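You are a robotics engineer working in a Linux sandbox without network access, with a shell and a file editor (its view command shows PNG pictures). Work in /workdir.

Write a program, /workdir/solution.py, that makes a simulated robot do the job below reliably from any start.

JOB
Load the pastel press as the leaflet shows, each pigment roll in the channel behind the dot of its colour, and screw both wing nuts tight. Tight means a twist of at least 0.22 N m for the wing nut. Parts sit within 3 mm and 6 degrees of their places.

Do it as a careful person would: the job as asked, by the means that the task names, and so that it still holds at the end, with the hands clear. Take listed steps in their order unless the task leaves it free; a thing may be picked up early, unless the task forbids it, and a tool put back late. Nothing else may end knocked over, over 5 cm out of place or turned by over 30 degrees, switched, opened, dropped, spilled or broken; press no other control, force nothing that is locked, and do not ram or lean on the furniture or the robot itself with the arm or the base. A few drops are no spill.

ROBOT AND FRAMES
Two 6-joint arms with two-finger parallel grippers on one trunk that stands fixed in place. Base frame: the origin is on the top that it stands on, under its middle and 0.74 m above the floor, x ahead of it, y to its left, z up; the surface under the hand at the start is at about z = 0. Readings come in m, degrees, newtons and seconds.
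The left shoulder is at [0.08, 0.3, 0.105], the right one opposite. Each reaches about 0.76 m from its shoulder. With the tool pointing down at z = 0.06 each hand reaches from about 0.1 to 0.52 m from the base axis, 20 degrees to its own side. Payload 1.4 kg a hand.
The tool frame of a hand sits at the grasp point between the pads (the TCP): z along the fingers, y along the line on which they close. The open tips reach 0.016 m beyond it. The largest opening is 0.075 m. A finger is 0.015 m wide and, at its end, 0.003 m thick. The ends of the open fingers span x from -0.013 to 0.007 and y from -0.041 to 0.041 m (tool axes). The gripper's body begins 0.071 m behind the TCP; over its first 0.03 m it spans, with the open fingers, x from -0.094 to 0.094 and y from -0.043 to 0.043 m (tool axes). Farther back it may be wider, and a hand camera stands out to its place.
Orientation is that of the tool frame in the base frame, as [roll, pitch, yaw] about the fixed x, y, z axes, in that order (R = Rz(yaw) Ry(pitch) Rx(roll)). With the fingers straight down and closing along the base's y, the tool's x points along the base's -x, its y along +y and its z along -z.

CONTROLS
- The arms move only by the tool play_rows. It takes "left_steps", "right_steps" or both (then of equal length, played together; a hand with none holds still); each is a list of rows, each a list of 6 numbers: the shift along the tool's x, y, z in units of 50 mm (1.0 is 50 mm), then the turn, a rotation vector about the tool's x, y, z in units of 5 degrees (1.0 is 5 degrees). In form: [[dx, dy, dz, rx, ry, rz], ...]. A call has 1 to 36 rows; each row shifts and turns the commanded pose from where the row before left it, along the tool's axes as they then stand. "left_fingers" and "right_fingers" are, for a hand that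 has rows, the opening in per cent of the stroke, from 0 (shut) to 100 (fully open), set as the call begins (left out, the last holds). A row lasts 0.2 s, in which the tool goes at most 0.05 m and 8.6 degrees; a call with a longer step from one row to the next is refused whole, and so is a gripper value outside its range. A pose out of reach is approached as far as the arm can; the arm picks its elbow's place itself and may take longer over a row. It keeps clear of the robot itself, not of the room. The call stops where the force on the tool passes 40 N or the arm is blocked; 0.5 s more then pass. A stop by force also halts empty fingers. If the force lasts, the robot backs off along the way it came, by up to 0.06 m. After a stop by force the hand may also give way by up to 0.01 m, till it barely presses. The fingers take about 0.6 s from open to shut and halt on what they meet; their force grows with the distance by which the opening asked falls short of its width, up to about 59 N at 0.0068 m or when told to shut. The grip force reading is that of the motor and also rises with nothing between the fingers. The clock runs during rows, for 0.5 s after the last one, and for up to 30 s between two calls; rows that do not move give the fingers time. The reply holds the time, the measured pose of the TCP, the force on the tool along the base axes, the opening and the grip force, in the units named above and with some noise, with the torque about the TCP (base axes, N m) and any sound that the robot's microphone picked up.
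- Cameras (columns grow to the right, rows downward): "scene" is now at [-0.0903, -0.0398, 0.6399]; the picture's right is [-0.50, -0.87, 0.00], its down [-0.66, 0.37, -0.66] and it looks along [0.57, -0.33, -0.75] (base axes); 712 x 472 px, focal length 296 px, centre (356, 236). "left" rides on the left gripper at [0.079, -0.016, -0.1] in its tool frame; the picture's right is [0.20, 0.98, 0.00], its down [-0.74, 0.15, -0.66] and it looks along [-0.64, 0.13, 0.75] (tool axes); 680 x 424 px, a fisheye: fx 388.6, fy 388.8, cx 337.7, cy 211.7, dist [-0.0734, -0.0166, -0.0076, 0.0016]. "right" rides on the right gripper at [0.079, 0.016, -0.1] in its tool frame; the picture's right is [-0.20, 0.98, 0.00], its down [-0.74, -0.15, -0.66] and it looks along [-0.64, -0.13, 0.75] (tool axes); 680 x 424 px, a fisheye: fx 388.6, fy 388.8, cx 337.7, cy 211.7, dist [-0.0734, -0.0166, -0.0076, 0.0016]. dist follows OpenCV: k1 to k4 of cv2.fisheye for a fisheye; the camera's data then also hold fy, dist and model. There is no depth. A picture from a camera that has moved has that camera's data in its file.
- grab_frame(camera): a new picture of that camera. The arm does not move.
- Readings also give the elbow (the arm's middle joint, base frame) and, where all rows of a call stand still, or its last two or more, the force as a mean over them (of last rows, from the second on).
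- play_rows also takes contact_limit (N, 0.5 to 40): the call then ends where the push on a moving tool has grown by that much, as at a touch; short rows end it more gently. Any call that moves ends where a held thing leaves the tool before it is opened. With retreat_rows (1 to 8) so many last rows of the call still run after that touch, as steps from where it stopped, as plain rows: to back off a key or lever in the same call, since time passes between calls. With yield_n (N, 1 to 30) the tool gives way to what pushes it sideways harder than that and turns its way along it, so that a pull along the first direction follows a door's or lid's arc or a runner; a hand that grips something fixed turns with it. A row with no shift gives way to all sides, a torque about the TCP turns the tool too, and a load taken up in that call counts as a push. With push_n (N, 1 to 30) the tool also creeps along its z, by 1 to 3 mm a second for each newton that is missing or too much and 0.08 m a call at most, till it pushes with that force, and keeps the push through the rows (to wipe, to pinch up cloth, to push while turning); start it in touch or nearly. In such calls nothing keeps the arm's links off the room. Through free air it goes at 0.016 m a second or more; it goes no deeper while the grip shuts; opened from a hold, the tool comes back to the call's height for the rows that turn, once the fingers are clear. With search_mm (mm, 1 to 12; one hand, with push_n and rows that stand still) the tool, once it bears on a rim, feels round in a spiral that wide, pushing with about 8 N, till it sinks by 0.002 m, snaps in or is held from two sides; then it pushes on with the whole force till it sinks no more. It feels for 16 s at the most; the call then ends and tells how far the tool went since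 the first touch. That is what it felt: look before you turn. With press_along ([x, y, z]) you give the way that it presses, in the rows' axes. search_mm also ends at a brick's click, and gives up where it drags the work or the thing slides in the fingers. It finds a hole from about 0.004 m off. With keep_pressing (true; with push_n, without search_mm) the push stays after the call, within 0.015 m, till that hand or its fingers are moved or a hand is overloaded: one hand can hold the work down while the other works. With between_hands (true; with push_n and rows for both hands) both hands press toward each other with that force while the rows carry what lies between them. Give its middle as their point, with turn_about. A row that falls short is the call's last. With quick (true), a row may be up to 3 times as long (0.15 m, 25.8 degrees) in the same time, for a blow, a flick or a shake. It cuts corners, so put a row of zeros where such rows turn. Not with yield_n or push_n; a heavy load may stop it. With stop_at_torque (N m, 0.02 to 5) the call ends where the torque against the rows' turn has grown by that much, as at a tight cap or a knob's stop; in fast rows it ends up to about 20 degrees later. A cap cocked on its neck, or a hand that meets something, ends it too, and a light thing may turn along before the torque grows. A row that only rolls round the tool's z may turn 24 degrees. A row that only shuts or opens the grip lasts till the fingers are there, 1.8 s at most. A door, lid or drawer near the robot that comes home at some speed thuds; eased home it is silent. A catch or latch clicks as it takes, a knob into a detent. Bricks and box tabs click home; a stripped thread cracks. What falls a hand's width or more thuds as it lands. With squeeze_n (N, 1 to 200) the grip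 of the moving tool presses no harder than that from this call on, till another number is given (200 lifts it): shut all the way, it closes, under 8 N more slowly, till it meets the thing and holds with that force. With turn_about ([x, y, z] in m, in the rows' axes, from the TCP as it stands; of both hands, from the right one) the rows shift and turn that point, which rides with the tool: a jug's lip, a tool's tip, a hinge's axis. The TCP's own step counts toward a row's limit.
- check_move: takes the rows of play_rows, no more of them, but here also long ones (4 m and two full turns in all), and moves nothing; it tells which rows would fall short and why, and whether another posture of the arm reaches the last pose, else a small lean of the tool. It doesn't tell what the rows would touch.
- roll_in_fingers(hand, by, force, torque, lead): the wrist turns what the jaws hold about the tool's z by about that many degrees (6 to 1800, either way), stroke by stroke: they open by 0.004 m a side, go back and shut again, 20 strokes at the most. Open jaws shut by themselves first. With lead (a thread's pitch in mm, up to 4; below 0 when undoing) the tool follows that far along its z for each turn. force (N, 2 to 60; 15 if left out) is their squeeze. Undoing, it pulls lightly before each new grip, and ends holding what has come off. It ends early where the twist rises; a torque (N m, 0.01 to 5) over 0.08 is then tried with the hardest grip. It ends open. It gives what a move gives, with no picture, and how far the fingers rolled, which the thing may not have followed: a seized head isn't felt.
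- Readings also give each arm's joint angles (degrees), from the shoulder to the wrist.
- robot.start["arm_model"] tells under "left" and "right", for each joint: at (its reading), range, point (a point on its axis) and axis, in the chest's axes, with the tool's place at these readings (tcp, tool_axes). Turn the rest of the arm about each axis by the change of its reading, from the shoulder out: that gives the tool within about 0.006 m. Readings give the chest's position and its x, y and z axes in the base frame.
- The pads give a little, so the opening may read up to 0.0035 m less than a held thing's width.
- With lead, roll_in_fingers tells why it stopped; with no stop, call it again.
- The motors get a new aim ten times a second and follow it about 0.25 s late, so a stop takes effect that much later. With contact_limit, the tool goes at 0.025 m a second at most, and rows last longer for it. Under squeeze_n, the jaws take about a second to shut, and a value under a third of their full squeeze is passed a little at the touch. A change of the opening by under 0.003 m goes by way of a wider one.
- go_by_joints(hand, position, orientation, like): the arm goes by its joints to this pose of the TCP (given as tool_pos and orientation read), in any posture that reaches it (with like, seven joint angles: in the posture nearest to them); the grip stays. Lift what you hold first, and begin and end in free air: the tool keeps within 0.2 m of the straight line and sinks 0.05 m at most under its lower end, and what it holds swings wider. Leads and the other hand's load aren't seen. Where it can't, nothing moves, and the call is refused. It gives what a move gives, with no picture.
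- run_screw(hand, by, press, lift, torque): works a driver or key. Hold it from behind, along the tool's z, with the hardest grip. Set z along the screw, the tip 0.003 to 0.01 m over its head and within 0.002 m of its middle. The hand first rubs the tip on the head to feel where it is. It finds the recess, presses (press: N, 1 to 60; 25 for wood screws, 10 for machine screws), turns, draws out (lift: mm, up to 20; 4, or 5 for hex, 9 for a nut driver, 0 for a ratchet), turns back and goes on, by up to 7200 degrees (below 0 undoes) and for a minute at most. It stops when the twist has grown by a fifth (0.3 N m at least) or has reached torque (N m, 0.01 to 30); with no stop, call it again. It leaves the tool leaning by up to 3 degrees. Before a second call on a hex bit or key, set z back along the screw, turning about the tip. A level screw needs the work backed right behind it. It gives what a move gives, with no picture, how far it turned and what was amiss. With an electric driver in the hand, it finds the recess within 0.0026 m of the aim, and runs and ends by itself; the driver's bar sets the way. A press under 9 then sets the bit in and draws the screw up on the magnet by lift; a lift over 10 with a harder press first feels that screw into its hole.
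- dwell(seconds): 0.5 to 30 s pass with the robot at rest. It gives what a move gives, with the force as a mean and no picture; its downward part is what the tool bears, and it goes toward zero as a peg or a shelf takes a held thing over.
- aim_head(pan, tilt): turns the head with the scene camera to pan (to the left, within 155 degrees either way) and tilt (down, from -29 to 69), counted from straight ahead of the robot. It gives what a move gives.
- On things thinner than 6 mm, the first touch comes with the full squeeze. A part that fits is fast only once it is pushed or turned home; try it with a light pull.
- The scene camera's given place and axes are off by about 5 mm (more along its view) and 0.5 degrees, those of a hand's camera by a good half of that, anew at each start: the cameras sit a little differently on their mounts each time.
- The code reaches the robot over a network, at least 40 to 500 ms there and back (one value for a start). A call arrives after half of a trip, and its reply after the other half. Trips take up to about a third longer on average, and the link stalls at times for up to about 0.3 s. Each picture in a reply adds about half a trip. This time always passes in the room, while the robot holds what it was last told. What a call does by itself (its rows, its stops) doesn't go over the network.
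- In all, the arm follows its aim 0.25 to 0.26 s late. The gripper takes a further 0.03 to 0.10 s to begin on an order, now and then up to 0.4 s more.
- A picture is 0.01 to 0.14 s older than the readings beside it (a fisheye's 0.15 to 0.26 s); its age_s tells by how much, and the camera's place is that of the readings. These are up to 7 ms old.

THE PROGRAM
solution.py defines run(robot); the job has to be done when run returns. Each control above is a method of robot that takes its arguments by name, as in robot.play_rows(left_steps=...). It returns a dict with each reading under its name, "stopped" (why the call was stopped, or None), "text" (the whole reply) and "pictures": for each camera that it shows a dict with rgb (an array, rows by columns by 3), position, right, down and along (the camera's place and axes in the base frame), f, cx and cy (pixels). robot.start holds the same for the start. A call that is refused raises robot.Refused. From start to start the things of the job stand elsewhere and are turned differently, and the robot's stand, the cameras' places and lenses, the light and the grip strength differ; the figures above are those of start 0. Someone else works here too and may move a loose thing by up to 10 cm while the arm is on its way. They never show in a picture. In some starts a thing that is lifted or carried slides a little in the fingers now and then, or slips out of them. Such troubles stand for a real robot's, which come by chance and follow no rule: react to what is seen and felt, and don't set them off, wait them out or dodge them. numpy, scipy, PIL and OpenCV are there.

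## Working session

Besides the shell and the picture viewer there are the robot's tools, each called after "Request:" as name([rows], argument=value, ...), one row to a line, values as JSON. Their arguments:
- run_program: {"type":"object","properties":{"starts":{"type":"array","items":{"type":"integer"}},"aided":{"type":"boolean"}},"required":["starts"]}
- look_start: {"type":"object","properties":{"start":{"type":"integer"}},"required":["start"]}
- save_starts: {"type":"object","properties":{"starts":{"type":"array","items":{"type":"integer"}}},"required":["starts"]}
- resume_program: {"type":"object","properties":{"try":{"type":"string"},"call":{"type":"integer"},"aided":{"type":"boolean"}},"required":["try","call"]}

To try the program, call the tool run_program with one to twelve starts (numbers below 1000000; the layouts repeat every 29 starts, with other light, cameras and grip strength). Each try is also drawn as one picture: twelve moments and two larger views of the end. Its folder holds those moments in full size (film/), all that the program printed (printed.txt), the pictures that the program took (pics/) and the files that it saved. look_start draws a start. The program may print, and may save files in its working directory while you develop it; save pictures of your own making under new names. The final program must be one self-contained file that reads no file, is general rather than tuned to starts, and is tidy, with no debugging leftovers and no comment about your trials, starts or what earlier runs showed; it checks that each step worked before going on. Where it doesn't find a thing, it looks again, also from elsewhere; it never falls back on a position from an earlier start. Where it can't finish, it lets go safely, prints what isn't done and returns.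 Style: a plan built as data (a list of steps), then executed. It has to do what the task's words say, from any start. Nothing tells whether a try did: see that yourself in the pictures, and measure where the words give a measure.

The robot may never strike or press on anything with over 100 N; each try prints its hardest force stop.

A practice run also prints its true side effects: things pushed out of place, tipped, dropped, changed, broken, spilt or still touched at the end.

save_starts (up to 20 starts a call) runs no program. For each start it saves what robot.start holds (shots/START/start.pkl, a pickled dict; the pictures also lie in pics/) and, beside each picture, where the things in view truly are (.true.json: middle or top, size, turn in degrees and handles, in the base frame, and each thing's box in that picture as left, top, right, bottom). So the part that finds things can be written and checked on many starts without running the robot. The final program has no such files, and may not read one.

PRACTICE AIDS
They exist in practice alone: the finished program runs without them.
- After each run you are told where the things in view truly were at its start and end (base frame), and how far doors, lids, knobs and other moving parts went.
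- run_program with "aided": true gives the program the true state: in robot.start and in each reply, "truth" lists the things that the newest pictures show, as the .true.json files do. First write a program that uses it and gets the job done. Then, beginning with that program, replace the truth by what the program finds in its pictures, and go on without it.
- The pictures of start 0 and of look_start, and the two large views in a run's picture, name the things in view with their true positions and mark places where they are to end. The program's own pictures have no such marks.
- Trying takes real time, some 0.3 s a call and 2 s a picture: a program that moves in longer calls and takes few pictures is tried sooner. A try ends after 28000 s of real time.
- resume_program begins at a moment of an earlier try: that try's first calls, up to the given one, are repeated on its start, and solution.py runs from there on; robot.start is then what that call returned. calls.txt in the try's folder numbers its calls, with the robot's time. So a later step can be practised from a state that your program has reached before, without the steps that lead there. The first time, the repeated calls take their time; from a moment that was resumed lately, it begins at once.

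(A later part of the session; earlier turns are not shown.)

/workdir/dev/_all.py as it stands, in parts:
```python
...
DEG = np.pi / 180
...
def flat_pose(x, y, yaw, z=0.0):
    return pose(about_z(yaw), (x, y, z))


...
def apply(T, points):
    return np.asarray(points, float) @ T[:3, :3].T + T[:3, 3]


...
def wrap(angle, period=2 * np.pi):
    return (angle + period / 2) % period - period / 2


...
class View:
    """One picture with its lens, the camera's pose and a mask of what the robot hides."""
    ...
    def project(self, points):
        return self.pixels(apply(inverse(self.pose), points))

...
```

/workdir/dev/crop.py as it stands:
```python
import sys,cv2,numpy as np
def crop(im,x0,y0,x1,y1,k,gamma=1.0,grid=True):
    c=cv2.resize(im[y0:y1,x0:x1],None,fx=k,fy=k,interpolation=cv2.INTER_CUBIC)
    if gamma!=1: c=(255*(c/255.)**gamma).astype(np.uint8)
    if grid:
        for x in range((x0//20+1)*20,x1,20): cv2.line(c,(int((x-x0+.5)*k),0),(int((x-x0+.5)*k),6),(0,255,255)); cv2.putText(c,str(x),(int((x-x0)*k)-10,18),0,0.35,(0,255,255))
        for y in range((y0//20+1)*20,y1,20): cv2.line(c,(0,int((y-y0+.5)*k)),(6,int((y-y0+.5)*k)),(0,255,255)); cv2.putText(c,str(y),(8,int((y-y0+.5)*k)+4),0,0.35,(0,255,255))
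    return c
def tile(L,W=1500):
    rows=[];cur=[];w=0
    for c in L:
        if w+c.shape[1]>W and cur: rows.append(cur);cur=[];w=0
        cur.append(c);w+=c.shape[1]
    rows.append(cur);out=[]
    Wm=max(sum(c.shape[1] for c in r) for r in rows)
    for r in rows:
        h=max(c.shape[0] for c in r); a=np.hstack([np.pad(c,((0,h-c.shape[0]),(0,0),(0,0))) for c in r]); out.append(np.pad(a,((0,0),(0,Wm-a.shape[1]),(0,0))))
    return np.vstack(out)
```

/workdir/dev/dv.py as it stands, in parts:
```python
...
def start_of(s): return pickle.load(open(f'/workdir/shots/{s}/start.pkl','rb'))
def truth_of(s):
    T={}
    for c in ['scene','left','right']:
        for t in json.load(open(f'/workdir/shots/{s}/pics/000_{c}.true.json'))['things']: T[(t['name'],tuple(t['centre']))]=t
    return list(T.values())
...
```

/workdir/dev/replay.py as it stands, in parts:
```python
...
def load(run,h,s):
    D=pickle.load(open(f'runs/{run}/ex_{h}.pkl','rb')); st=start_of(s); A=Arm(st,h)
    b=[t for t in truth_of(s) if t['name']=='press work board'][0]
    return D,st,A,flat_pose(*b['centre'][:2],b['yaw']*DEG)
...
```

```bash
cd /workdir; cat src/50_hand.py dev/lab.py
```

```text
# ---------------------------------------------------------------------------------------- hand

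def read_tool(reply, side):
    roll, pitch, yaw = np.array(reply[side + "_orientation"]) * DEG
    return pose(about_z(yaw) @ about_y(pitch) @ about_x(roll), reply[side + "_tool_pos"])


class Hand:
    """One arm with its gripper and camera, moved to true poses despite friction and misreadings."""

    FRICTION = np.array([0.27, 0.78, 0.55, 0.55, 0.5, 0.38]) * DEG   # a moving joint trails by this
    SCATTER = np.array([0.07, 0.09, 0.13, 0.11, 0.11, 0.11]) * DEG   # and stops this far off
    STIFFNESS = np.array([80.0, 80, 80, 10, 10, 10])                # N m a radian
    STROKE = 75 * MM

    def __init__(self, robot, side, press):
        self.robot, self.side, self.reply = robot, side, robot.start
        self.arm = Arm(robot.start, side)
        self.aim = read_tool(robot.start, side)
        mount = inverse(self.aim) @ View(robot.start["pictures"][side]).read_pose
        self.calibration = Calibration(self.arm, mount, press, self.arm.solve(self.aim)[0])
        self.load, self.load_point, self.doubt = 0.0, np.zeros(3), np.zeros((7, 7))
        self.doubt[:6, :6] = spread([2] * 3, [0.4] * 3)

    def tool(self):
        return self.calibration.tool()

    def joints(self):
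        return self.calibration.q + self.calibration.error(self.calibration.q, self.calibration.way)

    def opening(self):
        return self.reply[self.side + "_opening"]

    def force(self):
        return np.array(self.reply[self.side + "_force"])

    def torque(self):
        return np.array(self.reply[self.side + "_ft_torque"])

    def look(self):
        view = View(self.robot.grab_frame(camera=self.side)["pictures"][self.side])
        view.pose = self.calibration.camera()
        view.hidden = fingers_mask(view, self.tool(), self.opening())
        return view

    def _take(self, reply):
        self.reply = reply
        self.calibration.follow(self.arm.solve(read_tool(reply, self.side))[0])

    def _play(self, commands, opening=None, **options):
        """Send commanded joint angles, one set a row."""
        if opening is not None:
            options[self.side + "_fingers"] = float(np.clip(100 * opening / self.STROKE, 0, 100))
        rows = []
        for q in commands:
            start, end = self.aim, self.arm.tool(q)
            way = untwist(inverse(start) @ end)
            parts = int(max(np.linalg.norm(way[:3]) / (45 * MM), np.linalg.norm(way[3:]) / (8 * DEG))) + 1
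            for part in range(1, parts + 1):
                aim = between(start, end, part / parts)
                step, self.aim = untwist(inverse(self.aim) @ aim), aim
                rows.append([float(x) for x in np.concatenate([step[:3] / (50 * MM), step[3:] / (5 * DEG)])])
        for first in range(0, len(rows), 36):
            self._take(self.robot.play_rows(**{self.side + "_steps": rows[first:first + 36]}, **options))
            if self.reply["stopped"]:
                return

    def run(self, path, free=True, **options):
        """Go through true joint angles, leading each joint by its friction, then ease off."""
        calibration, before = self.calibration, self.calibration.q
        last, way, push, commands = self.joints(), calibration.way, np.zeros(6), []
        for q in path:
            way = np.clip(way + (q - last) / (0.15 * DEG), -1, 1)
            push = np.clip(push + (q - last) / (0.03 * DEG), -1, 1)
            goal = q - calibration.error(q - calibration.error(q, way), way)
            rest = goal - self.load * self.sag(goal)
            commands.append(rest + push * self.FRICTION)
            last = q
        self._play(commands + [commands[-1]] * 2 + [rest + 0.2 * push * self.FRICTION], **options)
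        if free:
            self._learn(goal, np.abs(push) > 0.9, np.linalg.norm(calibration.q - before))

    def sag(self, q):
        """How far the joints give under each kilogram of load."""
        tool, places, axes = self.arm.chain(q)
        return (np.cross(apply(tool, self.load_point) - places, -9.81 * UP) * axes).sum(1) / self.STIFFNESS

    def _learn(self, goal, moved, distance):
        """Correct the tracked command and the load by where the joints that moved came to rest."""
        tool, places, axes = self.arm.chain(goal)
        self.doubt[:6, :6] += spread([0.05 + 0.5 * distance] * 3, [0.01 + 0.05 * distance] * 3)
        slopes = np.vstack([np.cross(axes, tool[:3, 3] - places).T, axes.T])
        slopes = np.column_stack([np.linalg.inv(slopes), self.sag(goal)])[moved]
        noise = np.diag((1.3 * self.SCATTER[moved]) ** 2)
        gain = self.doubt @ slopes.T @ np.linalg.inv(slopes @ self.doubt @ slopes.T + noise)
        change = gain @ (self.calibration.q - goal)[moved]
        self.doubt -= gain @ slopes @ self.doubt
        self.aim = pose(rotation(change[3:6]) @ self.aim[:3, :3], self.aim[:3, 3] + change[:3])
        self.load += change[6]

    def shiver(self, q, top=0.3, n=10, rows=2):
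        calibration = self.calibration
        goal = q - calibration.error(q - calibration.error(q, np.zeros(6)), np.zeros(6))
        rest = goal - self.load * self.sag(goal)
        signs = np.array([1, 1, -1, 1, 1, 1])
        self._play([rest + signs * (-1) ** k * (self.FRICTION + top * DEG * (1 - 2 * k / n)) for k in range(n) for _ in range(rows)] + [rest])
        self._learn(goal, np.ones(6, bool), 0.0)
        return calibration.q - goal

    def straight(self, start, target, step=25 * MM, turn=5 * DEG):
        """True joint angles along a straight line of the tool, slowing towards its end."""
        way = untwist(inverse(start) @ target)
        rows = max(np.linalg.norm(way[:3]) / step, np.linalg.norm(way[3:]) / turn, 1e-3)
        left = np.concatenate([np.arange(rows - 1, 0.5, -1), [min(0.35, rows / 3), 0]])
        return [self.arm.solve(between(start, target, 1 - x / rows))[0] for x in left]

    def move(self, target, step=25 * MM, turn=5 * DEG, **options):
        self.run(self.straight(self.tool(), target, step, turn), **options)

    def miss(self, target, point, weights):
        """How far a point in the tool's axes is from where it belongs, and how far the tool is turned."""
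        tool = self.tool()
        return weights * np.concatenate([apply(target, point) - apply(tool, point),
                                         rotation_vector(target[:3, :3] @ tool[:3, :3].T)])

    def settle(self, target, tolerance, point=(0, 0, 0), weights=(1, 1, 0.6, 0.03, 0.03, 0.03), tries=6):
        """Nudge as few joints as will do until the tool is within `tolerance` of the target."""
        weights = np.array(weights)
        for _ in range(tries):
            miss = self.miss(target, point, weights)
            if np.linalg.norm(miss) < tolerance:
                return True
            tool, places, axes = self.arm.chain(self.joints())
            slopes = weights[:, None] * np.vstack([np.cross(axes, apply(tool, point) - places).T, axes.T])
            options = []
            for subset in range(1, 64):
                chosen = slopes * [subset >> j & 1 for j in range(6)]
                nudge = np.linalg.lstsq(chosen, miss, rcond=None)[0]
                options.append((np.sum((chosen @ nudge - miss) ** 2) + np.sum((chosen * self.SCATTER) ** 2), subset, nudge))
            self.run([self.joints() + min(options)[2]])
        return np.linalg.norm(self.miss(target, point, weights)) < tolerance

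    def grip(self, opening, rows=1, **options):
        self._play([self.arm.solve(self.aim)[0]] * rows, opening, **options)

    def fix(self, view):
        """Improve the calibration with what the view shows of the press; tells whether it showed."""
        calibration = self.calibration
        doubt = calibration.press_doubt()
        rough = np.trace(doubt[:3, :3]) > (10 * MM) ** 2
        fit = search_edges(view, press_outline, calibration.press(), 2 * doubt, 9000 if rough else 300, 8 if rough else 2)
        if fit.share < 0.6 or fit.count < 40:
            return False
        calibration.see_press(inverse(view.pose) @ fit.place, fit.noise())
        view.pose = calibration.camera()
        return True


"""dev harness: call counting, logging, checkpoints"""
import dv
from dv import *
import time,re
RUN=os.path.basename(os.getcwd()); START=int(re.search(r'start(\d+)',RUN).group(1)) if 'start' in RUN else -1
LOG=open('log.txt','a',buffering=1) if START>=0 else sys.stdout
def log(*a): print(*a,file=LOG)
class Spy:
    def __init__(s,robot,n=0): s.r=robot; s.n=n; s.start=robot.start; s.Refused=robot.Refused; s.truth={}; s.note(robot.start)
    def note(s,r):
        for t in r.get('truth') or []: s.truth.setdefault(t['name'],[])
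        names={t['name'] for t in r.get('truth') or []}
        for n in names: s.truth[n]=[t for t in r['truth'] if t['name']==n]
    def __getattr__(s,k):
        if k.startswith('__') or k=='r': raise AttributeError(k)
        f=getattr(s.r,k)
        def g(**kw):
            s.n+=1; r=f(**kw); s.note(r)
            if r.get('stopped'): log('   STOP',s.n,r['stopped'])
            for l in r.get('text','').split('\n'):
                if k!='grab_frame' and l and not re.match(r'(time_s|left|right|chest|head)',l): log('   text',s.n,l)
            return r
        return g
    def __getstate__(s): return {}
def save(name,robot,*things):
    os.makedirs('/workdir/ck',exist_ok=True); pickle.dump((robot.n,robot.truth,things),open(f'/workdir/ck/{START}_{name}.pkl','wb')); log('CHECKPOINT',name,robot.n); print('ck',name,robot.n)
def restore(name,robot):
    n,truth,things=pickle.load(open(f'/workdir/ck/{START}_{name}.pkl','rb')); spy=Spy(robot,n); spy.truth={**truth,**spy.truth}
    for t in things:
        if hasattr(t,'robot'): t.robot=spy
    return (spy,*things)
def shot(robot,view,items,tag=''):
    os.makedirs('dbg',exist_ok=True); cv2.imwrite(f'dbg/{robot.n:04d}{tag}.jpg',draw(view,items,k=2,full=True,gamma=.8,text=f'{robot.n} {tag}'))
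def keep(robot,view,**kw):
    os.makedirs('views',exist_ok=True); d={k:v for k,v in view.__dict__.items() if k not in('channels','edge_distances')}; pickle.dump((d,kw),open(f'views/{robot.n:04d}.pkl','wb'))
def load_view(f):
    d,kw=pickle.load(open(f,'rb')); v=View(dict(rgb=d['rgb'],right=[1,0,0],down=[0,1,0],along=[0,0,1],position=[0,0,0],f=1,cx=0,cy=0)); v.__dict__.update(d); return v,kw
def true_place(t,dz): return flat_pose(*t['centre'][:2],t['yaw']*DEG,t['centre'][2]-dz)
def reachable(hand,T):
    q,short=hand.arm.solve(T); return short==0 and hand.arm.room(q)>0
def least_lean(hand,p,heading,more=2,lo=0):
    for lean in range(lo,70):
        if reachable(hand,pose(pointing(heading,lean*DEG),p)): return (lean+(more if lean>lo else 0))*DEG
def jmove(hand,T,**kw):
    q0=hand.joints(); q1=hand.arm.solve(T)[0]; n=2
    while True:
        Ts=[hand.arm.tool(q0+(q1-q0)*i/n) for i in range(n+1)]; D=[untwist(inverse(a)@b) for a,b in zip(Ts,Ts[1:])]
        if max(np.linalg.norm(d[:3]) for d in D)<0.03 and max(np.linalg.norm(d[3:]) for d in D)<0.1: break
        n+=1
    hand.run([q0+(q1-q0)*i/n for i in list(range(1,n))+[n-.35,n]],**kw)
def begin(robot):
    """aided start-up: calibrate at the press"""
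    robot=Spy(robot); b=robot.truth['press work board'][0]; side='right' if abs(b['yaw'])<160 else 'left'
    hand=Hand(robot,side,flat_pose(*b['centre'][:2],b['yaw']*DEG)); C=hand.calibration; P=C.press()
    ax=np.arctan2(*(P[:2,3]-hand.arm.foot)[::-1]); views=[]
    for dh,lean,back,z in [(0,5,.05,.14),(-45,15,.04,.13),(40,15,.04,.13),(-20,30,.0,.125),(0,0,.09,.12)]:
        h=ax+dh*DEG; p=np.r_[P[:2,3]-back*np.array([np.cos(h),np.sin(h)]),z]
        jmove(hand,pose(pointing(h,least_lean(hand,p,h,lo=lean)),p)); v=hand.look(); views.append(v)
        log('fix',hand.fix(v),robot.n)
        if len(views)==3:
            m=View(robot.start['pictures'][side]); m.channels=np.mean([x.channels for x in views],0); m.pose=C.mount
            f=search_edges(m,fingers_outline(.075),np.eye(4),spread([3,3,3],[.25]*3)); log('fingers',f.share,six(f.place))
            C.see_fingers(inverse(C.mount)@f.place,f.noise())
    return robot,hand
def status(hand,T,tag=''):
    log(tag,hand.robot.n,'miss',hand.miss(T,(0,0,0),np.r_[[1/MM]*3,[1/DEG]*3]),'F',hand.force(),hand.torque(),'load',round(hand.load,3),'open',hand.opening())
def good(hand,T):
    q,short=hand.arm.solve(T); return short==0 and hand.arm.room(q)>0 and q[2]>38*DEG
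def best_lean(hand,places,lo=0):
    for lean in range(lo,70):
        if all(good(hand,pose(pointing(h,lean*DEG),p)) for p,h in places): return lean*DEG
def mould_grasp(M,lean,along=0,clear=2.5*MM):
    T=M@pose(pointing(0,lean),(0,0,0)); low=apply(T,[(.0064,0,.016),(-.0065,0,.015)])[:,2].min(); mid=apply(T,(0,0,.011))
    return shift(*(apply(M,(along,0,0))[:2]-mid[:2]),M[2,3]+clear-low)@T
def outward(hand,M):
    ax=np.arctan2(*(M[:2,3]-hand.arm.foot)[::-1]); return flat_pose(*M[:2,3],ax+wrap(yaw_of(M)-ax,np.pi),M[2,3])
def block(v,place,h): v.blocks.append((place,np.array([-.0845,-.0305,-.0015]),np.array([.0845,.0305,h+.0015])))
def arrive(hand,T,tol=.6*MM,point=(0,0,0),W=(1,1,.5,.03,.03,.03)):
    hand.shiver(hand.arm.solve(T)[0],.4,10,2); return hand.settle(T,tol,point,W,3)
def tip_pose(heading,lean,p,point=(0,0,.011)):
    T=pose(pointing(heading,lean)); T[:3,3]=np.array(p)-T[:3,:3]@point; return T
def find(robot,hand,shape,T,D,tag='',draws=1500,v=None):
    v=v or hand.look(); f=search_edges(v,shape,T,D,draws); log('find',tag,robot.n,round(f.share,2),f.count,six(inverse(T)@f.place)); shot(robot,v,[(shape,f.place)],tag); return f.place
```

```bash
cd /workdir; cat solution.py dev/dv.py dev/dbg.py; ls dev runs | head -120
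```

```text
import sys; sys.path.insert(0,'/workdir/dev')
from lab import *
CASES={14:('lower mould',90,12),15:('lower mould',0,12),16:('lower mould',-90,12),19:('steel-backed upper mould',90,12),11:('steel-backed upper mould',-90,20),21:('lower mould',0,20)}
def run(robot):
    robot,hand=begin(robot); C=hand.calibration; name,roll,press=CASES[START%29]
    b=robot.truth['press work board'][0]; B=flat_pose(*b['centre'][:2],b['yaw']*DEG)
    t=[t for t in truth_of(START%29) if t['name']==name][0]; H=t['size'][2]; shape=lower_outline if 'lower' in name else upper_outline
    M=C.press()@inverse(B)@true_place(t,H/2)
    def poke(p,lean,roll):
        h=np.arctan2(*(p[:2]-hand.arm.foot)[::-1]); R=pointing(h,lean*DEG,roll*DEG); tips=np.array([(6.4,2.7,15.5),(6.4,-2.7,15.5),(-6.1,2.7,14.2),(-6.1,-2.7,14.2)])*MM@R.T
        return pose(R,p-tips[tips[:,2].argmin()])
    def ok(T): q,sh=hand.arm.solve(T); return sh==0 and hand.arm.room(q)>0 and q[2]>30*DEG
    def spot(M): return min([apply(M,(x,y,H)) for x in (-.068,.068) for y in (-.016,.016)],key=lambda p:np.linalg.norm(p[:2]-hand.arm.foot))
    h=np.arctan2(*(M[:2,3]-hand.arm.foot)[::-1]); out=np.array([np.cos(h),np.sin(h),0])
    jmove(hand,pose(pointing(h,45*DEG),np.r_[hand.arm.foot,.17]+.5*out),opening=.075); jmove(hand,pose(pointing(h,62*DEG),np.r_[hand.arm.foot,.13]+.6*out))
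    M=find(robot,hand,shape,M,spread([10,10,3],[1,1,3]),'far',3000)
    for k in range(2):
        p=spot(M); lean=next(l for l in range(20,80) if all(ok(poke(p+(0,0,z),l,roll)) for z in (-press*MM,.03))); log('lean',lean,np.linalg.norm(p[:2]-hand.arm.foot))
        jmove(hand,poke(p+(0,0,.09),lean+8,roll),opening=0); hand.move(poke(p+(0,0,.03),lean,roll)); M=find(robot,hand,shape,M,spread([6,6,3],[1,1,3]),'near',1500); p=spot(M)
        hand.move(poke(p+(0,0,-press*MM),lean,roll),step=5*MM,free=False); status(hand,poke(p,lean,roll),'pressed')
        way=unit(np.r_[hand.arm.foot-p[:2],0])
        for d in (.02,.04,.06):
            hand.move(poke(p+way*d+(0,0,-press*MM),lean,roll),step=5*MM,free=False); status(hand,poke(p+way*d,lean,roll),'drag')
        hand.move(raised(hand.tool(),.04),step=8*MM); v=hand.look(); t2=robot.truth[name][0]; M2=C.press()@inverse(B)@true_place(t2,H/2)
        log('moved',six(inverse(true_place(t,0))@true_place(t2,0)),'spot moved',(apply(true_place(t2,H/2),apply(inverse(M),p))-apply(true_place(t,H/2),apply(inverse(M),p)))@way/MM); t=t2
        M=find(robot,hand,shape,M2,spread([8,8,3],[1,1,3]),'after',2000,v)
"""dev helpers"""
import sys,glob,pickle,json,os
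sys.path.insert(0,'/workdir/dev')
from crop import crop,tile
def source(): return ''.join(open(f).read() for f in sorted(glob.glob('/workdir/src/*.py')))
exec(compile(source(),'/workdir/dev/_all.py','exec'))
open('/workdir/dev/_all.py','w').write(source())
np.set_printoptions(suppress=True,linewidth=200,precision=2)
def draw(view,items,k=2,margin=15,gamma=.7,full=False,text=None):
    im=cv2.resize((255*(view.rgb[...,::-1]/255.)**gamma).astype(np.uint8),None,fx=k,fy=k,interpolation=cv2.INTER_CUBIC); A=[]
    for (shape,place),col in zip(items,[(255,0,255),(0,255,0),(0,128,255),(255,255,0)]*5):
        _,uv,_,_=seen_edges(view,shape,place); A.append(uv)
        for u in uv: cv2.circle(im,tuple(((u+.5)*k).astype(int)),1,col,-1)
    uv=np.vstack(A) if A else []
    if not full and len(uv):
        lo=(np.clip(uv.min(0)-margin,0,[view.width,view.height])*k).astype(int); hi=(np.clip(uv.max(0)+margin,0,[view.width,view.height])*k).astype(int)
        im=im[lo[1]:hi[1],lo[0]:hi[0]].copy()
    if text: cv2.putText(im,text,(3,13),0,0.45,(0,255,255),1)
    return im
def start_of(s): return pickle.load(open(f'/workdir/shots/{s}/start.pkl','rb'))
def truth_of(s):
    T={}
    for c in ['scene','left','right']:
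        for t in json.load(open(f'/workdir/shots/{s}/pics/000_{c}.true.json'))['things']: T[(t['name'],tuple(t['centre']))]=t
    return list(T.values())
def six(T): u=untwist(T); return np.r_[u[:3]/MM,u[3:]/DEG]
import sys,glob,cv2,numpy as np
sys.path.insert(0,'/workdir/dev')
from crop import tile
# dbg.py glob scale [x0 y0 x1 y1 in original px]
fs=sum([sorted(glob.glob(g)) for g in sys.argv[1].split(',')],[]); k=float(sys.argv[2]); L=[]
for f in fs:
    im=cv2.imread(f); s=im.shape[1]/680
    if len(sys.argv)>3: x0,y0,x1,y1=[int(float(a)*s) for a in sys.argv[3:7]]; im=im[y0:y1,x0:x1]
    im=cv2.resize(im,None,fx=k/s,fy=k/s,interpolation=cv2.INTER_AREA if k<s else cv2.INTER_CUBIC); cv2.putText(im,f.split('start')[-1].replace('/dbg','').replace('/pics','')[:-4],(3,im.shape[0]-5),0,.45,(0,255,255),1); L.append(im)
cv2.imwrite('/workdir/v/a.png',tile(L,1900))
dev:
__pycache__
_all.py
a.py
ba.py
cal1.pkl
cal1.py
cal2.py
cam.py
crop.py
dbg.py
dv.py
edge.py
ex.py
fing.py
fing2.py
fing3.pkl
fing3.py
fing4.py
kin.py
lab.py
lay.py
replay.pkl
replay.py
sh.py
sheet.py

runs:
002_start1
004_start7
005_start7
006_start1
006_start25
006_start7
007_start37
007_start8
008_start37
008_start8
009_start37
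009_start66
009_start7
009_start8
010_start37
011_start37
012_start37
013_start37
014_start37
015_start37
016_start37
017_start37
018_start37
019_start37
020_start11
020_start14
020_start15
020_start16
020_start19
020_start21
```

View /workdir/start0/pics/000_scene.png

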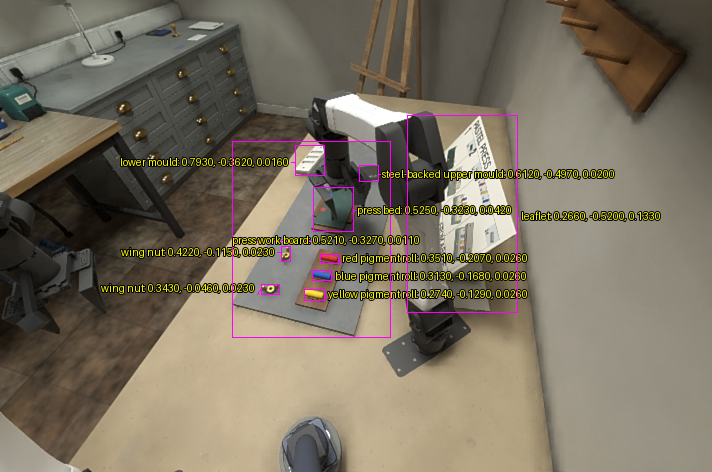

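```bash
cd /workdir; cat dev/lay.py dev/crop.py; ls v runs/020_start14 runs/020_start14/*/ | head -120; cat runs/020_start14/log.txt; python3 -c "
import json
for t in json.load(open('shots/0/pics/000_scene.true.json'))['things']: print(t)"
```

```text
import json,pickle,numpy as np,cv2
ims=[]
for s in range(29):
    d=pickle.load(open(f'shots/{s}/start.pkl','rb'))
    T={}
    for c in ['scene','left','right']:
        for t in json.load(open(f'shots/{s}/pics/000_{c}.true.json'))['things']:
            T[(t['name'],tuple(t['centre']))]=t
    print('---',s,d['head pan, tilt'],d['pictures']['scene']['position'],d['pictures']['scene']['f'],d['pictures']['scene']['rgb'].shape)
    for k in sorted(T):
        t=T[k];print('  ',t['name'][:22].ljust(22),t['centre'],t['size'],t['yaw'],t['tilt'],t['foot_top_z'])
    ims.append(d['pictures']['scene']['rgb'])
for k in range(0,29,6):
    a=[cv2.resize(i,(712,472)) for i in ims[k:k+6]]
    while len(a)<6:a.append(a[0]*0)
    cv2.imwrite(f'v/sc{k}.png',np.vstack([np.hstack(a[i:i+2]) for i in (0,2,4)])[...,::-1])
import sys,cv2,numpy as np
def crop(im,x0,y0,x1,y1,k,gamma=1.0,grid=True):
    c=cv2.resize(im[y0:y1,x0:x1],None,fx=k,fy=k,interpolation=cv2.INTER_CUBIC)
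    if gamma!=1: c=(255*(c/255.)**gamma).astype(np.uint8)
    if grid:
        for x in range((x0//20+1)*20,x1,20): cv2.line(c,(int((x-x0+.5)*k),0),(int((x-x0+.5)*k),6),(0,255,255)); cv2.putText(c,str(x),(int((x-x0)*k)-10,18),0,0.35,(0,255,255))
        for y in range((y0//20+1)*20,y1,20): cv2.line(c,(0,int((y-y0+.5)*k)),(6,int((y-y0+.5)*k)),(0,255,255)); cv2.putText(c,str(y),(8,int((y-y0+.5)*k)+4),0,0.35,(0,255,255))
    return c
def tile(L,W=1500):
    rows=[];cur=[];w=0
    for c in L:
        if w+c.shape[1]>W and cur: rows.append(cur);cur=[];w=0
        cur.append(c);w+=c.shape[1]
    rows.append(cur);out=[]
    Wm=max(sum(c.shape[1] for c in r) for r in rows)
    for r in rows:
        h=max(c.shape[0] for c in r); a=np.hstack([np.pad(c,((0,h-c.shape[0]),(0,0),(0,0))) for c in r]); out.append(np.pad(a,((0,0),(0,Wm-a.shape[1]),(0,0))))
    return np.vstack(out)
runs/020_start14:
calls.txt
dbg
film
film.png
log.txt
pics
printed.txt
solution.py

runs/020_start14/dbg/:
0013far.jpg
0016near.jpg
0022after.jpg
0025near.jpg
0031after.jpg

runs/020_start14/film/:
00_0s.png
01_6s.png
02_15s.png
03_21s.png
04_29s.png
05_35s.png
06_35s.png
07_42s.png
08_49s.png
09_55s.png
10_62s.png
11_62s.png

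runs/020_start14/pics/:
000_left.json
000_left.png
000_right.json
000_right.png
000_scene.json
000_scene.png
002_right.json
002_right.png
005_right.json
005_right.png
007_right.json
007_right.png
010_right.json
010_right.png
012_right.json
012_right.png
016_right.json
016_right.png
020_right.json
020_right.png
028_right.json
028_right.png
032_right.json
032_right.png
040_right.json
040_right.png

v:
a.png
b.png
sc0.png
sc12.png
sc18.png
sc24.png
sc6.png
fix True 2
fix True 4
fix True 6
fingers 0.9152636980045421 [ 2.34  1.23 -1.    0.41  0.13 -0.25]
fix True 8
fix True 10
find far 13 0.81 179 [ 1.69  1.3   2.79  0.91 -0.29  0.58]
lean 53 0.7174805702765494
find near 16 0.77 128 [-0.04  0.58 -3.93  0.21 -0.54 -0.51]
pressed 17 miss [-4.08  0.51 -0.44  0.52  1.9  -0.13] F [-2.1  1.4  0.6] [-0.03 -0.05  0.03] load 0.0 open 0.0
drag 18 miss [-7.65  2.33  0.25  0.88  2.95  0.1 ] F [ 0.2 -1.3  1. ] [ 0.02 -0.05  0.01] load 0.0 open 0.0
drag 19 miss [-1.9   0.58 17.07  0.06  0.5  -0.09] F [ 0.3  0.9 -0.2] [0.03 0.   0.  ] load 0.0 open 0.0
drag 20 miss [-1.58  0.71 16.72  0.13  0.43  0.08] F [ 0.4  0.4 -0.3] [ 0.02 -0.02  0.03] load 0.0 open 0.0
moved [ 0.22 -0.97  0.    0.    0.   -1.  ] spot moved 2.1596641593044907
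find after 22 0.7 91 [ 2.47  1.23 -0.97  0.32 -1.05  0.02]
lean 52 0.7147566274007459
find near 25 0.77 125 [-0.15  0.66 -0.47  0.81  0.02 -0.48]
pressed 26 miss [-4.48  0.72 -1.58  0.44  1.77  0.23] F [0.9 0.1 0.9] [-0.04 -0.03  0.  ] load 0.0 open 0.0
drag 27 miss [-7.52  1.7   0.08  0.81  2.75 -0.04] F [-0.3 -0.3 -0.4] [-0.02 -0.07  0.  ] load 0.0 open 0.0
drag 28 miss [-1.18  0.65 16.96  0.11  0.19 -0.12] F [-0.2 -0.1 -0.7] [-0.03 -0.01 -0.02] load 0.0 open 0.0
drag 29 miss [-1.64  0.5  16.58 -0.11  0.07 -0.03] F [ 2.  -0.7 -0.6] [ 0.01 -0.05  0.  ] load 0.0 open 0.0
moved [ 1.21 -0.73  0.    0.    0.   -1.  ] spot moved 1.9009293463964512
find after 31 0.66 92 [ 0.46 -1.85 -1.76 -0.12 -0.84 -0.24]
{'name': 'lower mould', 'centre': [0.793, -0.362, 0.016], 'size': [0.166, 0.058, 0.018], 'yaw': -52.0, 'tilt': 10, 'foot_top_z': [0.0, 0.032], 'box': [295, 145, 324, 175]}
{'name': 'steel-backed upper mould', 'centre': [0.612, -0.497, 0.02], 'size': [0.166, 0.058, 0.02], 'yaw': -109.0, 'tilt': 0, 'foot_top_z': [0.01, 0.03], 'box': [359, 165, 378, 181]}
{'name': 'blue pigment roll', 'centre': [0.313, -0.168, 0.026], 'size': [0.016, 0.045, 0.016], 'yaw': 135.0, 'tilt': 0, 'foot_top_z': [0.018, 0.034], 'box': [312, 270, 331, 280]}
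{'name': 'yellow pigment roll', 'centre': [0.274, -0.129, 0.026], 'size': [0.016, 0.045, 0.016], 'yaw': 135.0, 'tilt': 0, 'foot_top_z': [0.018, 0.034], 'box': [304, 289, 324, 300]}
{'name': 'red pigment roll', 'centre': [0.351, -0.207, 0.026], 'size': [0.016, 0.045, 0.016], 'yaw': 135.0, 'tilt': 0, 'foot_top_z': [0.018, 0.034], 'box': [320, 254, 338, 263]}
{'name': 'wing nut', 'centre': [0.422, -0.115, 0.023], 'size': [0.041, 0.018, 0.025], 'yaw': 135.0, 'tilt': 0, 'foot_top_z': [0.01, 0.035], 'box': [281, 246, 290, 261]}
{'name': 'wing nut', 'centre': [0.343, -0.046, 0.023], 'size': [0.041, 0.018, 0.025], 'yaw': 70.0, 'tilt': 0, 'foot_top_z': [0.01, 0.035], 'box': [261, 284, 279, 294]}
{'name': 'press work board', 'centre': [0.521, -0.327, 0.011], 'size': [0.76, 0.3, 0.021], 'yaw': 135.0, 'tilt': 0, 'foot_top_z': [0.0, 0.021], 'box': [232, 141, 390, 337]}
{'name': 'press bed', 'centre': [0.525, -0.323, 0.042], 'size': [0.19, 0.092, 0.064], 'yaw': 135.0, 'tilt': 0, 'foot_top_z': [0.01, 0.074], 'box': [313, 187, 353, 231]}
{'name': 'leaflet', 'centre': [0.266, -0.52, 0.133], 'size': [0.42, 0.193, 0.265], 'yaw': 143.0, 'tilt': 0, 'foot_top_z': [0.0, 0.265], 'box': [407, 115, 517, 312]}
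```

```bash
cd /workdir; cat > dev/plotlay.py <<'EOF'
from dv import *
ims=[]
for s in range(29):
    T=truth_of(s); b=[t for t in T if t['name']=='press work board']
    b=b[0] if b else dict(centre=[.45,-.257,.011],yaw=135,size=[.76,.3,.02],name='press work board')
    foot=np.array([.06,-.3 if abs(b['yaw'])<160 else .3])
    im=np.full((380,380,3),255,np.uint8); k=380
    def px(p): return (int(190-(p[1]-foot[1]*.66)*k),int(370-p[0]*k))
    for r in (.5,.6,.7): cv2.circle(im,px(foot),int(r*k),(200,200,200),1)
    cv2.circle(im,px(foot),15,(0,0,0),2)
    line=f'{s:2d}'
    for t in [b]+sorted(T,key=lambda t:t['name']):
        P=flat_pose(*t['centre'][:2],t['yaw']*DEG); a,c=np.array(t['size'][:2])/2
        col={'lowe':(0,160,0),'stee':(160,0,160),'leaf':(0,140,255),'red ':(0,0,255),'blue':(255,0,0),'yell':(0,200,200)}.get(t['name'][:4],(80,80,80))
        cv2.polylines(im,[np.array([px(p) for p in apply(P,[(-a,-c,0),(a,-c,0),(a,c,0),(-a,c,0)])])],True,col,2 if 'mould' in t['name'] else 1,cv2.LINE_AA)
        if 'mould' in t['name']:
            d=np.array(t['centre'][:2])-foot; az=np.arctan2(d[1],d[0])
            line+=f" | {t['name'][:5]} r={np.linalg.norm(d):.3f} az={az/DEG:5.0f} rel={wrap(t['yaw']*DEG-az,np.pi)/DEG:4.0f} tilt={t['tilt']:2d} z={t['foot_top_z']}"
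    print(line); cv2.putText(im,str(s),(5,20),0,.7,(0,0,0),2); ims.append(im)
cv2.imwrite('/workdir/v/a.png',tile(ims[:15],1900)); cv2.imwrite('/workdir/v/b.png',tile(ims[15:],1900))
EOF
cd dev && python3 plotlay.py
```

```text
 0 | lower r=0.736 az=   -5 rel= -47 tilt=10 z=[0.0, 0.032] | steel r=0.586 az=  -20 rel= -89 tilt= 0 z=[0.01, 0.03]
 1 | lower r=0.675 az=   -8 rel= -83 tilt= 0 z=[0.01, 0.028] | steel r=0.584 az=  -22 rel=  17 tilt= 0 z=[0.01, 0.03]
 2 | lower r=0.719 az=   -4 rel= -73 tilt= 7 z=[0.0, 0.035] | steel r=0.560 az=   11 rel=  -4 tilt= 6 z=[0.0, 0.039]
 3 | lower r=0.674 az=   -9 rel= -10 tilt= 0 z=[0.01, 0.028] | steel r=0.667 az=  -25 rel=   9 tilt= 0 z=[0.01, 0.03]
 4 | lower r=0.594 az=  -15 rel=  64 tilt= 0 z=[0.01, 0.028] | steel r=0.556 az=   12 rel=   3 tilt= 6 z=[0.0, 0.038]
 5 | lower r=0.715 az=   -6 rel= -51 tilt= 0 z=[0.01, 0.028] | steel r=0.574 az=  -20 rel=  45 tilt= 0 z=[0.01, 0.03]
 6 | lower r=0.724 az=  -12 rel= -71 tilt= 0 z=[0.01, 0.028] | steel r=0.539 az=  -24 rel=   3 tilt= 0 z=[0.01, 0.03]
 7 | lower r=0.508 az=   14 rel= -81 tilt= 0 z=[0.01, 0.028] | steel r=0.646 az=  -22 rel=  22 tilt= 0 z=[0.01, 0.03]
 8 | lower r=0.532 az=   11 rel= -52 tilt= 0 z=[0.01, 0.028] | steel r=0.557 az=  -15 rel= -30 tilt= 0 z=[0.01, 0.03]
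 9 | lower r=0.630 az=   -4 rel=  37 tilt= 6 z=[0.0, 0.033] | steel r=0.747 az=  -22 rel=  -9 tilt= 0 z=[0.01, 0.03]
10 | lower r=0.698 az=  -13 rel= -69 tilt= 0 z=[0.01, 0.028] | steel r=0.619 az=  -31 rel= -63 tilt= 0 z=[0.01, 0.03]
11 | lower r=0.687 az=   -4 rel= -20 tilt= 7 z=[0.0, 0.033] | steel r=0.768 az=  -16 rel= -39 tilt= 0 z=[0.01, 0.03]
12 | lower r=0.707 az=  -18 rel=  26 tilt= 0 z=[0.01, 0.028] | steel r=0.356 az=  -20 rel= -15 tilt= 0 z=[0.01, 0.03]
13 | lower r=0.616 az=  -18 rel= -50 tilt= 0 z=[0.01, 0.028] | steel r=0.745 az=  -25 rel=  77 tilt= 0 z=[0.01, 0.03]
14 | lower r=0.723 az=   -9 rel=  86 tilt= 0 z=[0.01, 0.028] | steel r=0.533 az=    7 rel= -50 tilt= 0 z=[0.01, 0.03]
15 | lower r=0.709 az=   -9 rel=  83 tilt= 0 z=[0.01, 0.028] | steel r=0.631 az=  -29 rel=  77 tilt= 0 z=[0.01, 0.03]
16 | lower r=0.759 az=  -12 rel=  84 tilt= 0 z=[0.01, 0.028] | steel r=0.677 az=  -23 rel= -59 tilt= 0 z=[0.01, 0.03]
17 | lower r=0.525 az=   15 rel= -14 tilt= 0 z=[0.01, 0.028] | steel r=0.706 az=   -6 rel= -13 tilt= 0 z=[0.01, 0.03]
18 | lower r=0.730 az=   -7 rel=  11 tilt= 0 z=[0.01, 0.028] | steel r=0.643 az=  -24 rel=  68 tilt= 0 z=[0.01, 0.03]
19 | lower r=0.666 az=   -6 rel= -39 tilt= 0 z=[0.01, 0.028] | steel r=0.719 az=  -27 rel=  40 tilt= 0 z=[0.01, 0.03]
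20 | lower r=0.741 az=  -15 rel= -57 tilt= 0 z=[0.01, 0.028] | steel r=0.511 az=  -19 rel=  63 tilt= 0 z=[0.01, 0.03]
21 | lower r=0.679 az=   -7 rel= -53 tilt= 0 z=[0.01, 0.028] | steel r=0.548 az=   10 rel= -75 tilt= 0 z=[0.01, 0.03]
22 | lower r=0.565 az=    9 rel= -49 tilt= 0 z=[0.01, 0.028] | steel r=0.564 az=  -23 rel= -18 tilt= 0 z=[0.01, 0.03]
23 | lower r=0.689 az=   -1 rel= -10 tilt= 6 z=[0.0, 0.033] | steel r=0.489 az=  -16 rel=  29 tilt= 0 z=[0.01, 0.03]
24 | lower r=0.644 az=   -9 rel=  -3 tilt= 0 z=[0.01, 0.028] | steel r=0.738 az=  -20 rel=  31 tilt= 0 z=[0.01, 0.03]
25 | lower r=0.699 az=   -8 rel=   9 tilt= 0 z=[0.01, 0.028] | steel r=0.711 az=  -24 rel=  59 tilt= 0 z=[0.01, 0.03]
26 | lower r=0.715 az=  -14 rel= -82 tilt= 0 z=[0.01, 0.028] | steel r=0.633 az=  -28 rel= -46 tilt= 0 z=[0.01, 0.03]
27 | lower r=0.634 az=  -22 rel=  32 tilt= 0 z=[0.01, 0.028] | steel r=0.583 az=    4 rel= -48 tilt= 0 z=[0.01, 0.03]
28 | lower r=0.648 az=  -11 rel=  -2 tilt= 0 z=[0.01, 0.028] | steel r=0.705 az=  -26 rel=  35 tilt= 0 z=[0.01, 0.03]
```

View /workdir/v/a.png

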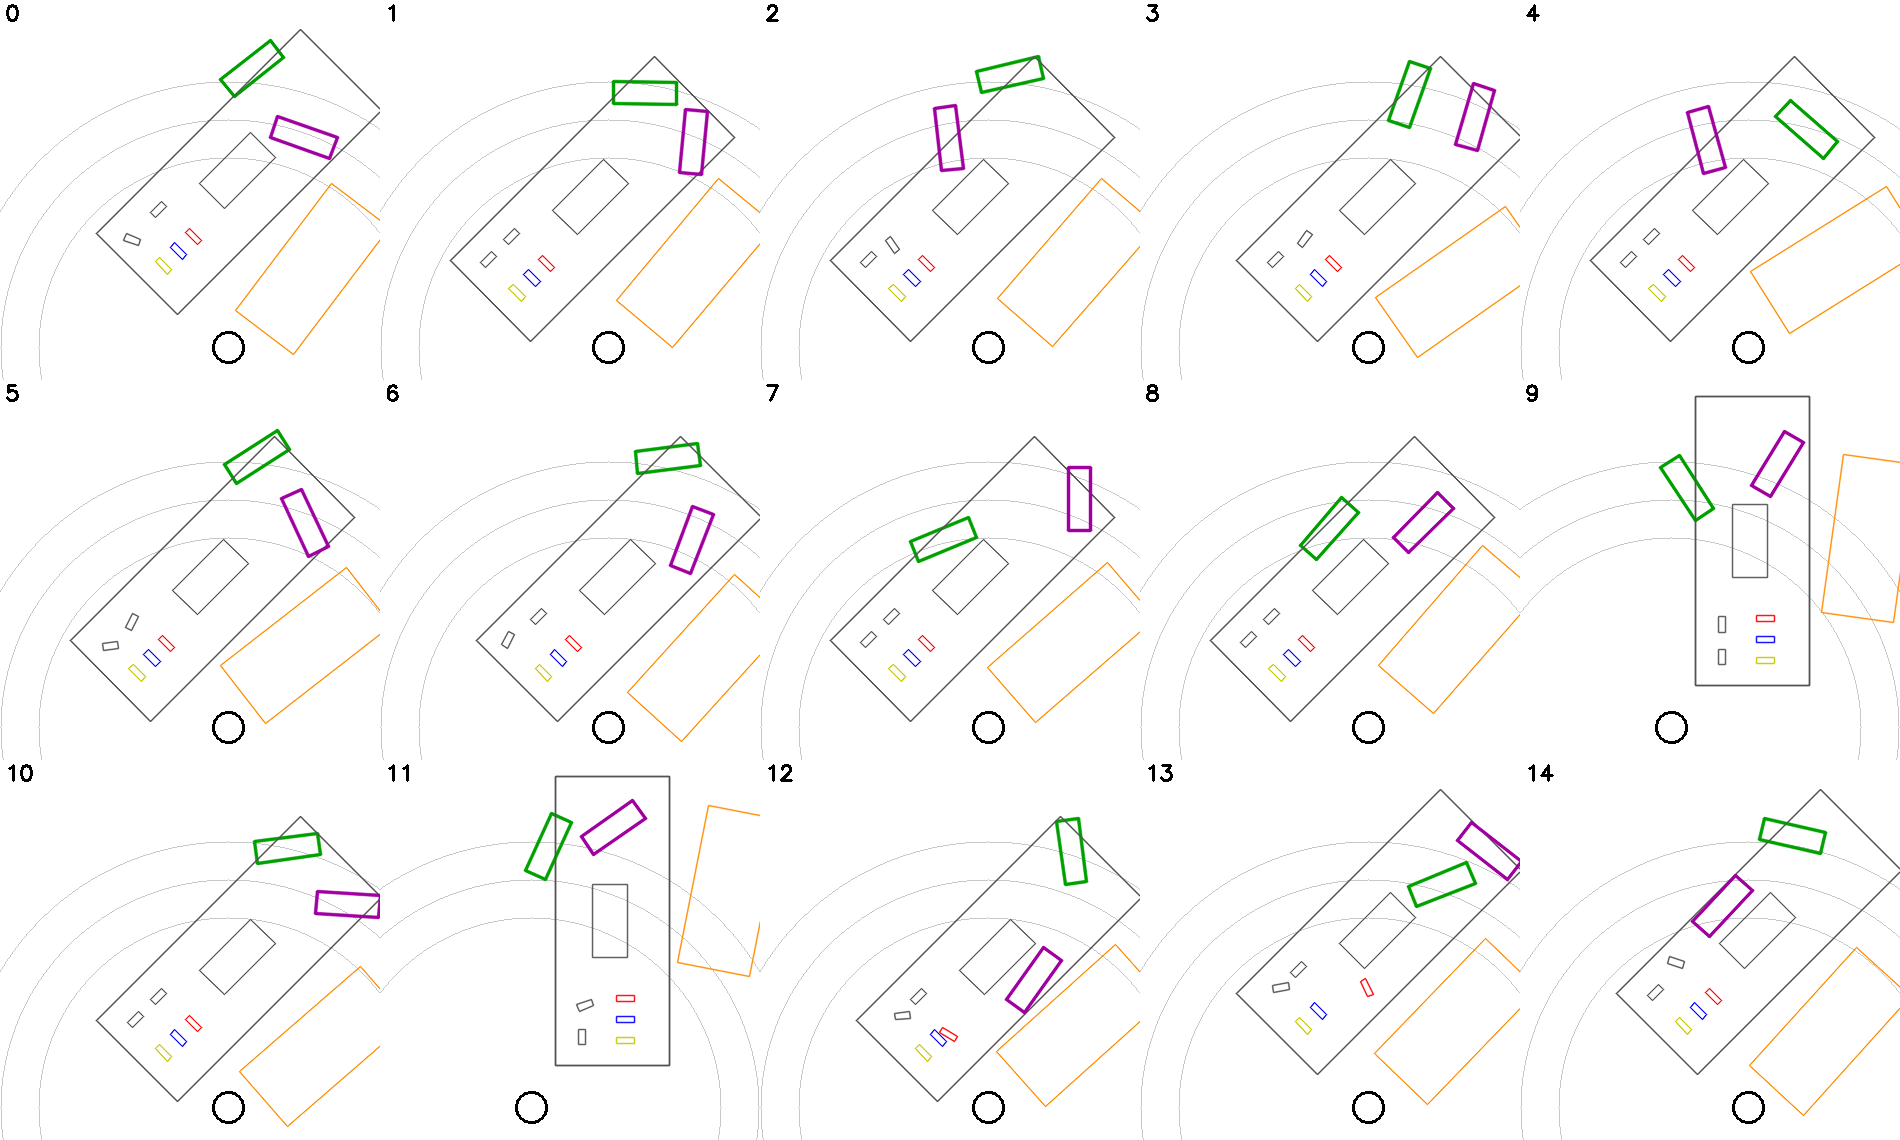

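View /workdir/v/b.png

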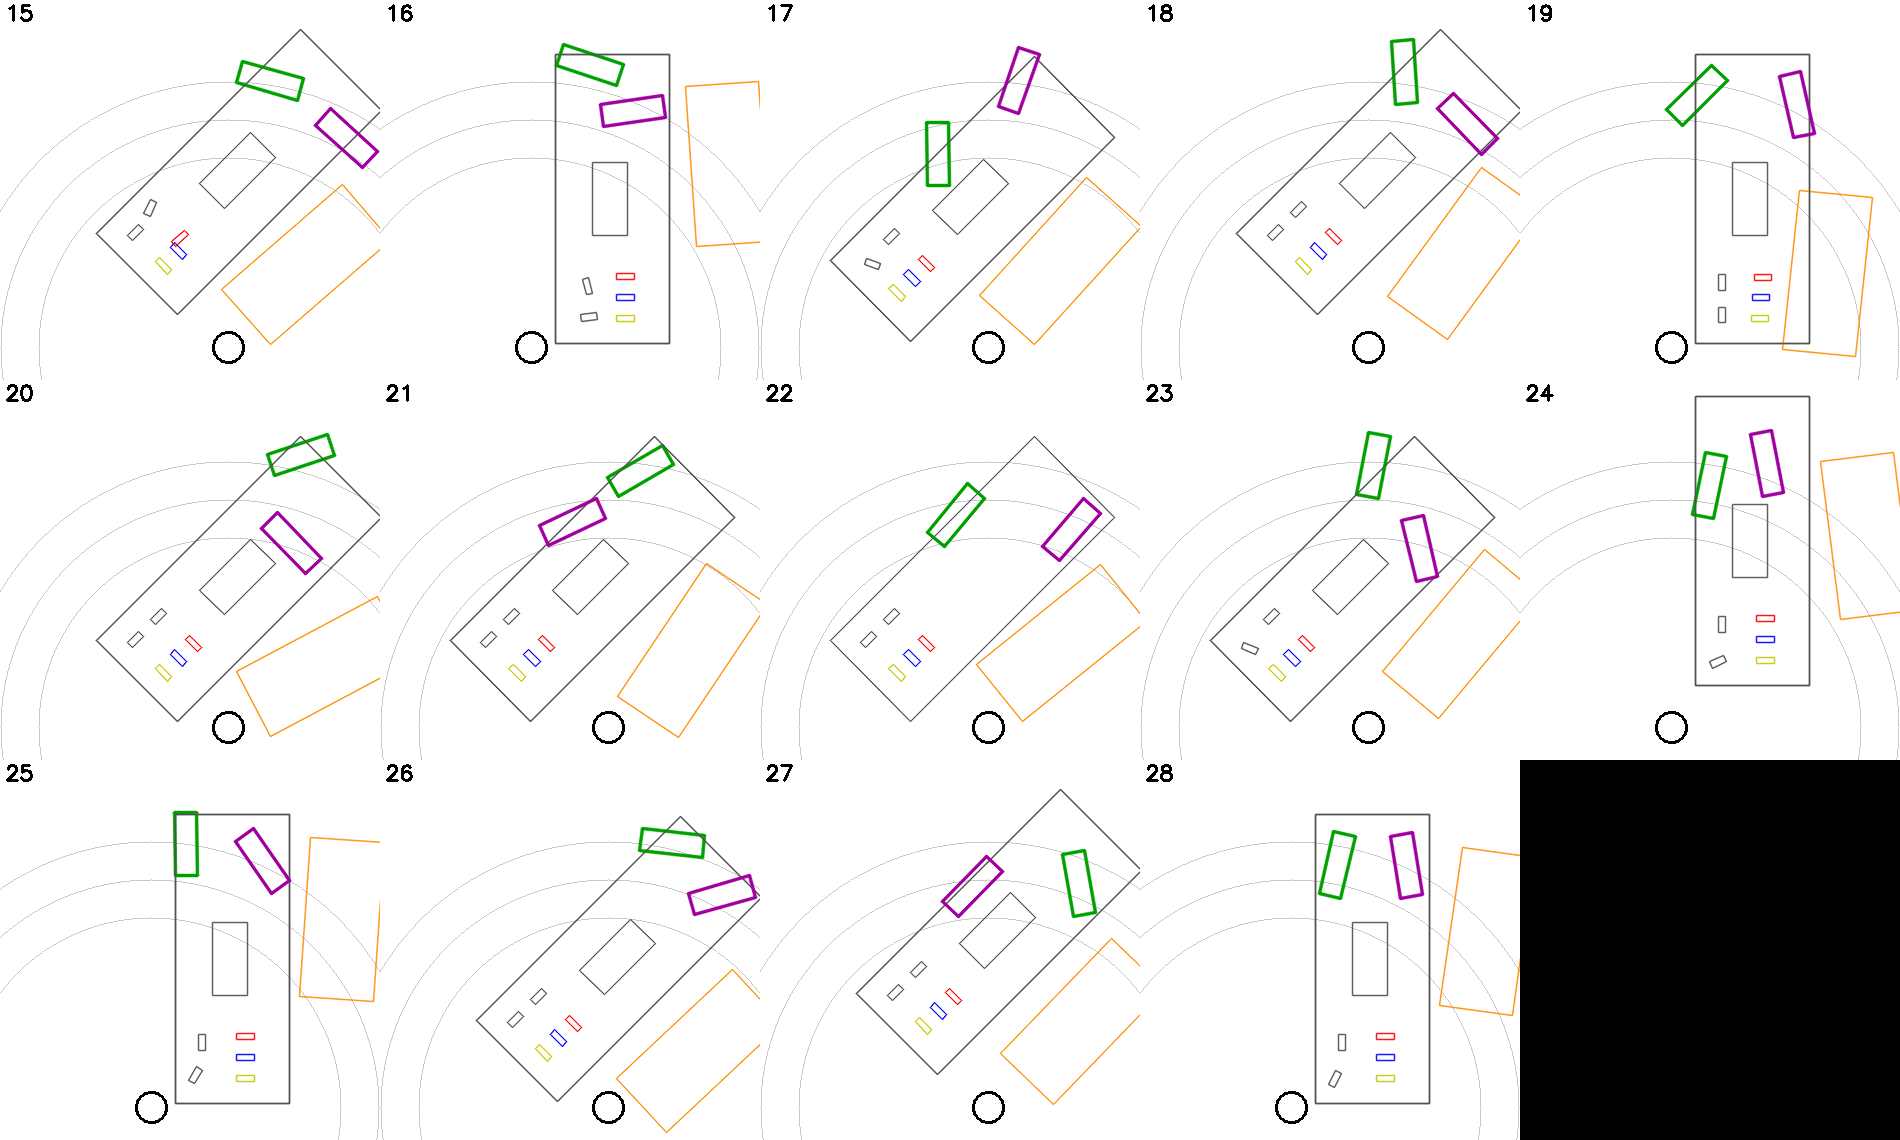

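```bash
cd /workdir/dev; cat > a.py <<'EOF'
from dv import *
L=[]
for s in (0,9,19,22,16,4,14,25):
    st=start_of(s)
    for c in ('scene','right','left'):
        ts=[t for t in json.load(open(f'/workdir/shots/{s}/pics/000_{c}.true.json'))['things'] if t['name']=='leaflet']
        if not ts: continue
        t=ts[0]; v=View(st['pictures'][c]); P=flat_pose(*t['centre'][:2],t['yaw']*DEG,t['foot_top_z'][0])
        x0,y0,x1,y1=t['box']; x0,y0=max(x0-15,0),max(y0-15,0)
        if (x1-x0)*(y1-y0)<8000: continue
        k=2 if c=='scene' else 1
        im=cv2.resize(v.rgb[...,::-1].copy(),None,fx=k,fy=k,interpolation=cv2.INTER_CUBIC)
        for sx in (-1,1):
          for sy in (-1,1):
            for z in (0,.265):
                p=v.project(apply(P,(sx*.21,sy*.0965,z))); cv2.circle(im,tuple(((p+.5)*k).astype(int)),3,(0,0,255) if sy>0 else (255,0,0),-1)
        im=im[y0*k:(y1+15)*k,x0*k:(x1+15)*k].copy(); cv2.putText(im,f'{s} {c}',(3,13),0,.5,(0,255,255),1); L.append(im); print(s,c,t)
cv2.imwrite('/workdir/v/a.png',tile(L,1900))
EOF
python3 a.py
```

```text
0 scene {'name': 'leaflet', 'centre': [0.266, -0.52, 0.133], 'size': [0.42, 0.193, 0.265], 'yaw': 143.0, 'tilt': 0, 'foot_top_z': [0.0, 0.265], 'box': [407, 115, 517, 312]}
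0 right {'name': 'leaflet', 'centre': [0.266, -0.52, 0.133], 'size': [0.42, 0.193, 0.265], 'yaw': 143.0, 'tilt': 0, 'foot_top_z': [0.0, 0.265], 'box': [-28, -154, 213, 418]}Traceback (most recent call last):
  File "/workdir/dev/a.py", line 9, in <module>
    x0,y0,x1,y1=t['box']; x0,y0=max(x0-15,0),max(y0-15,0)
                ~^^^^^^^
KeyError: 'box'
```

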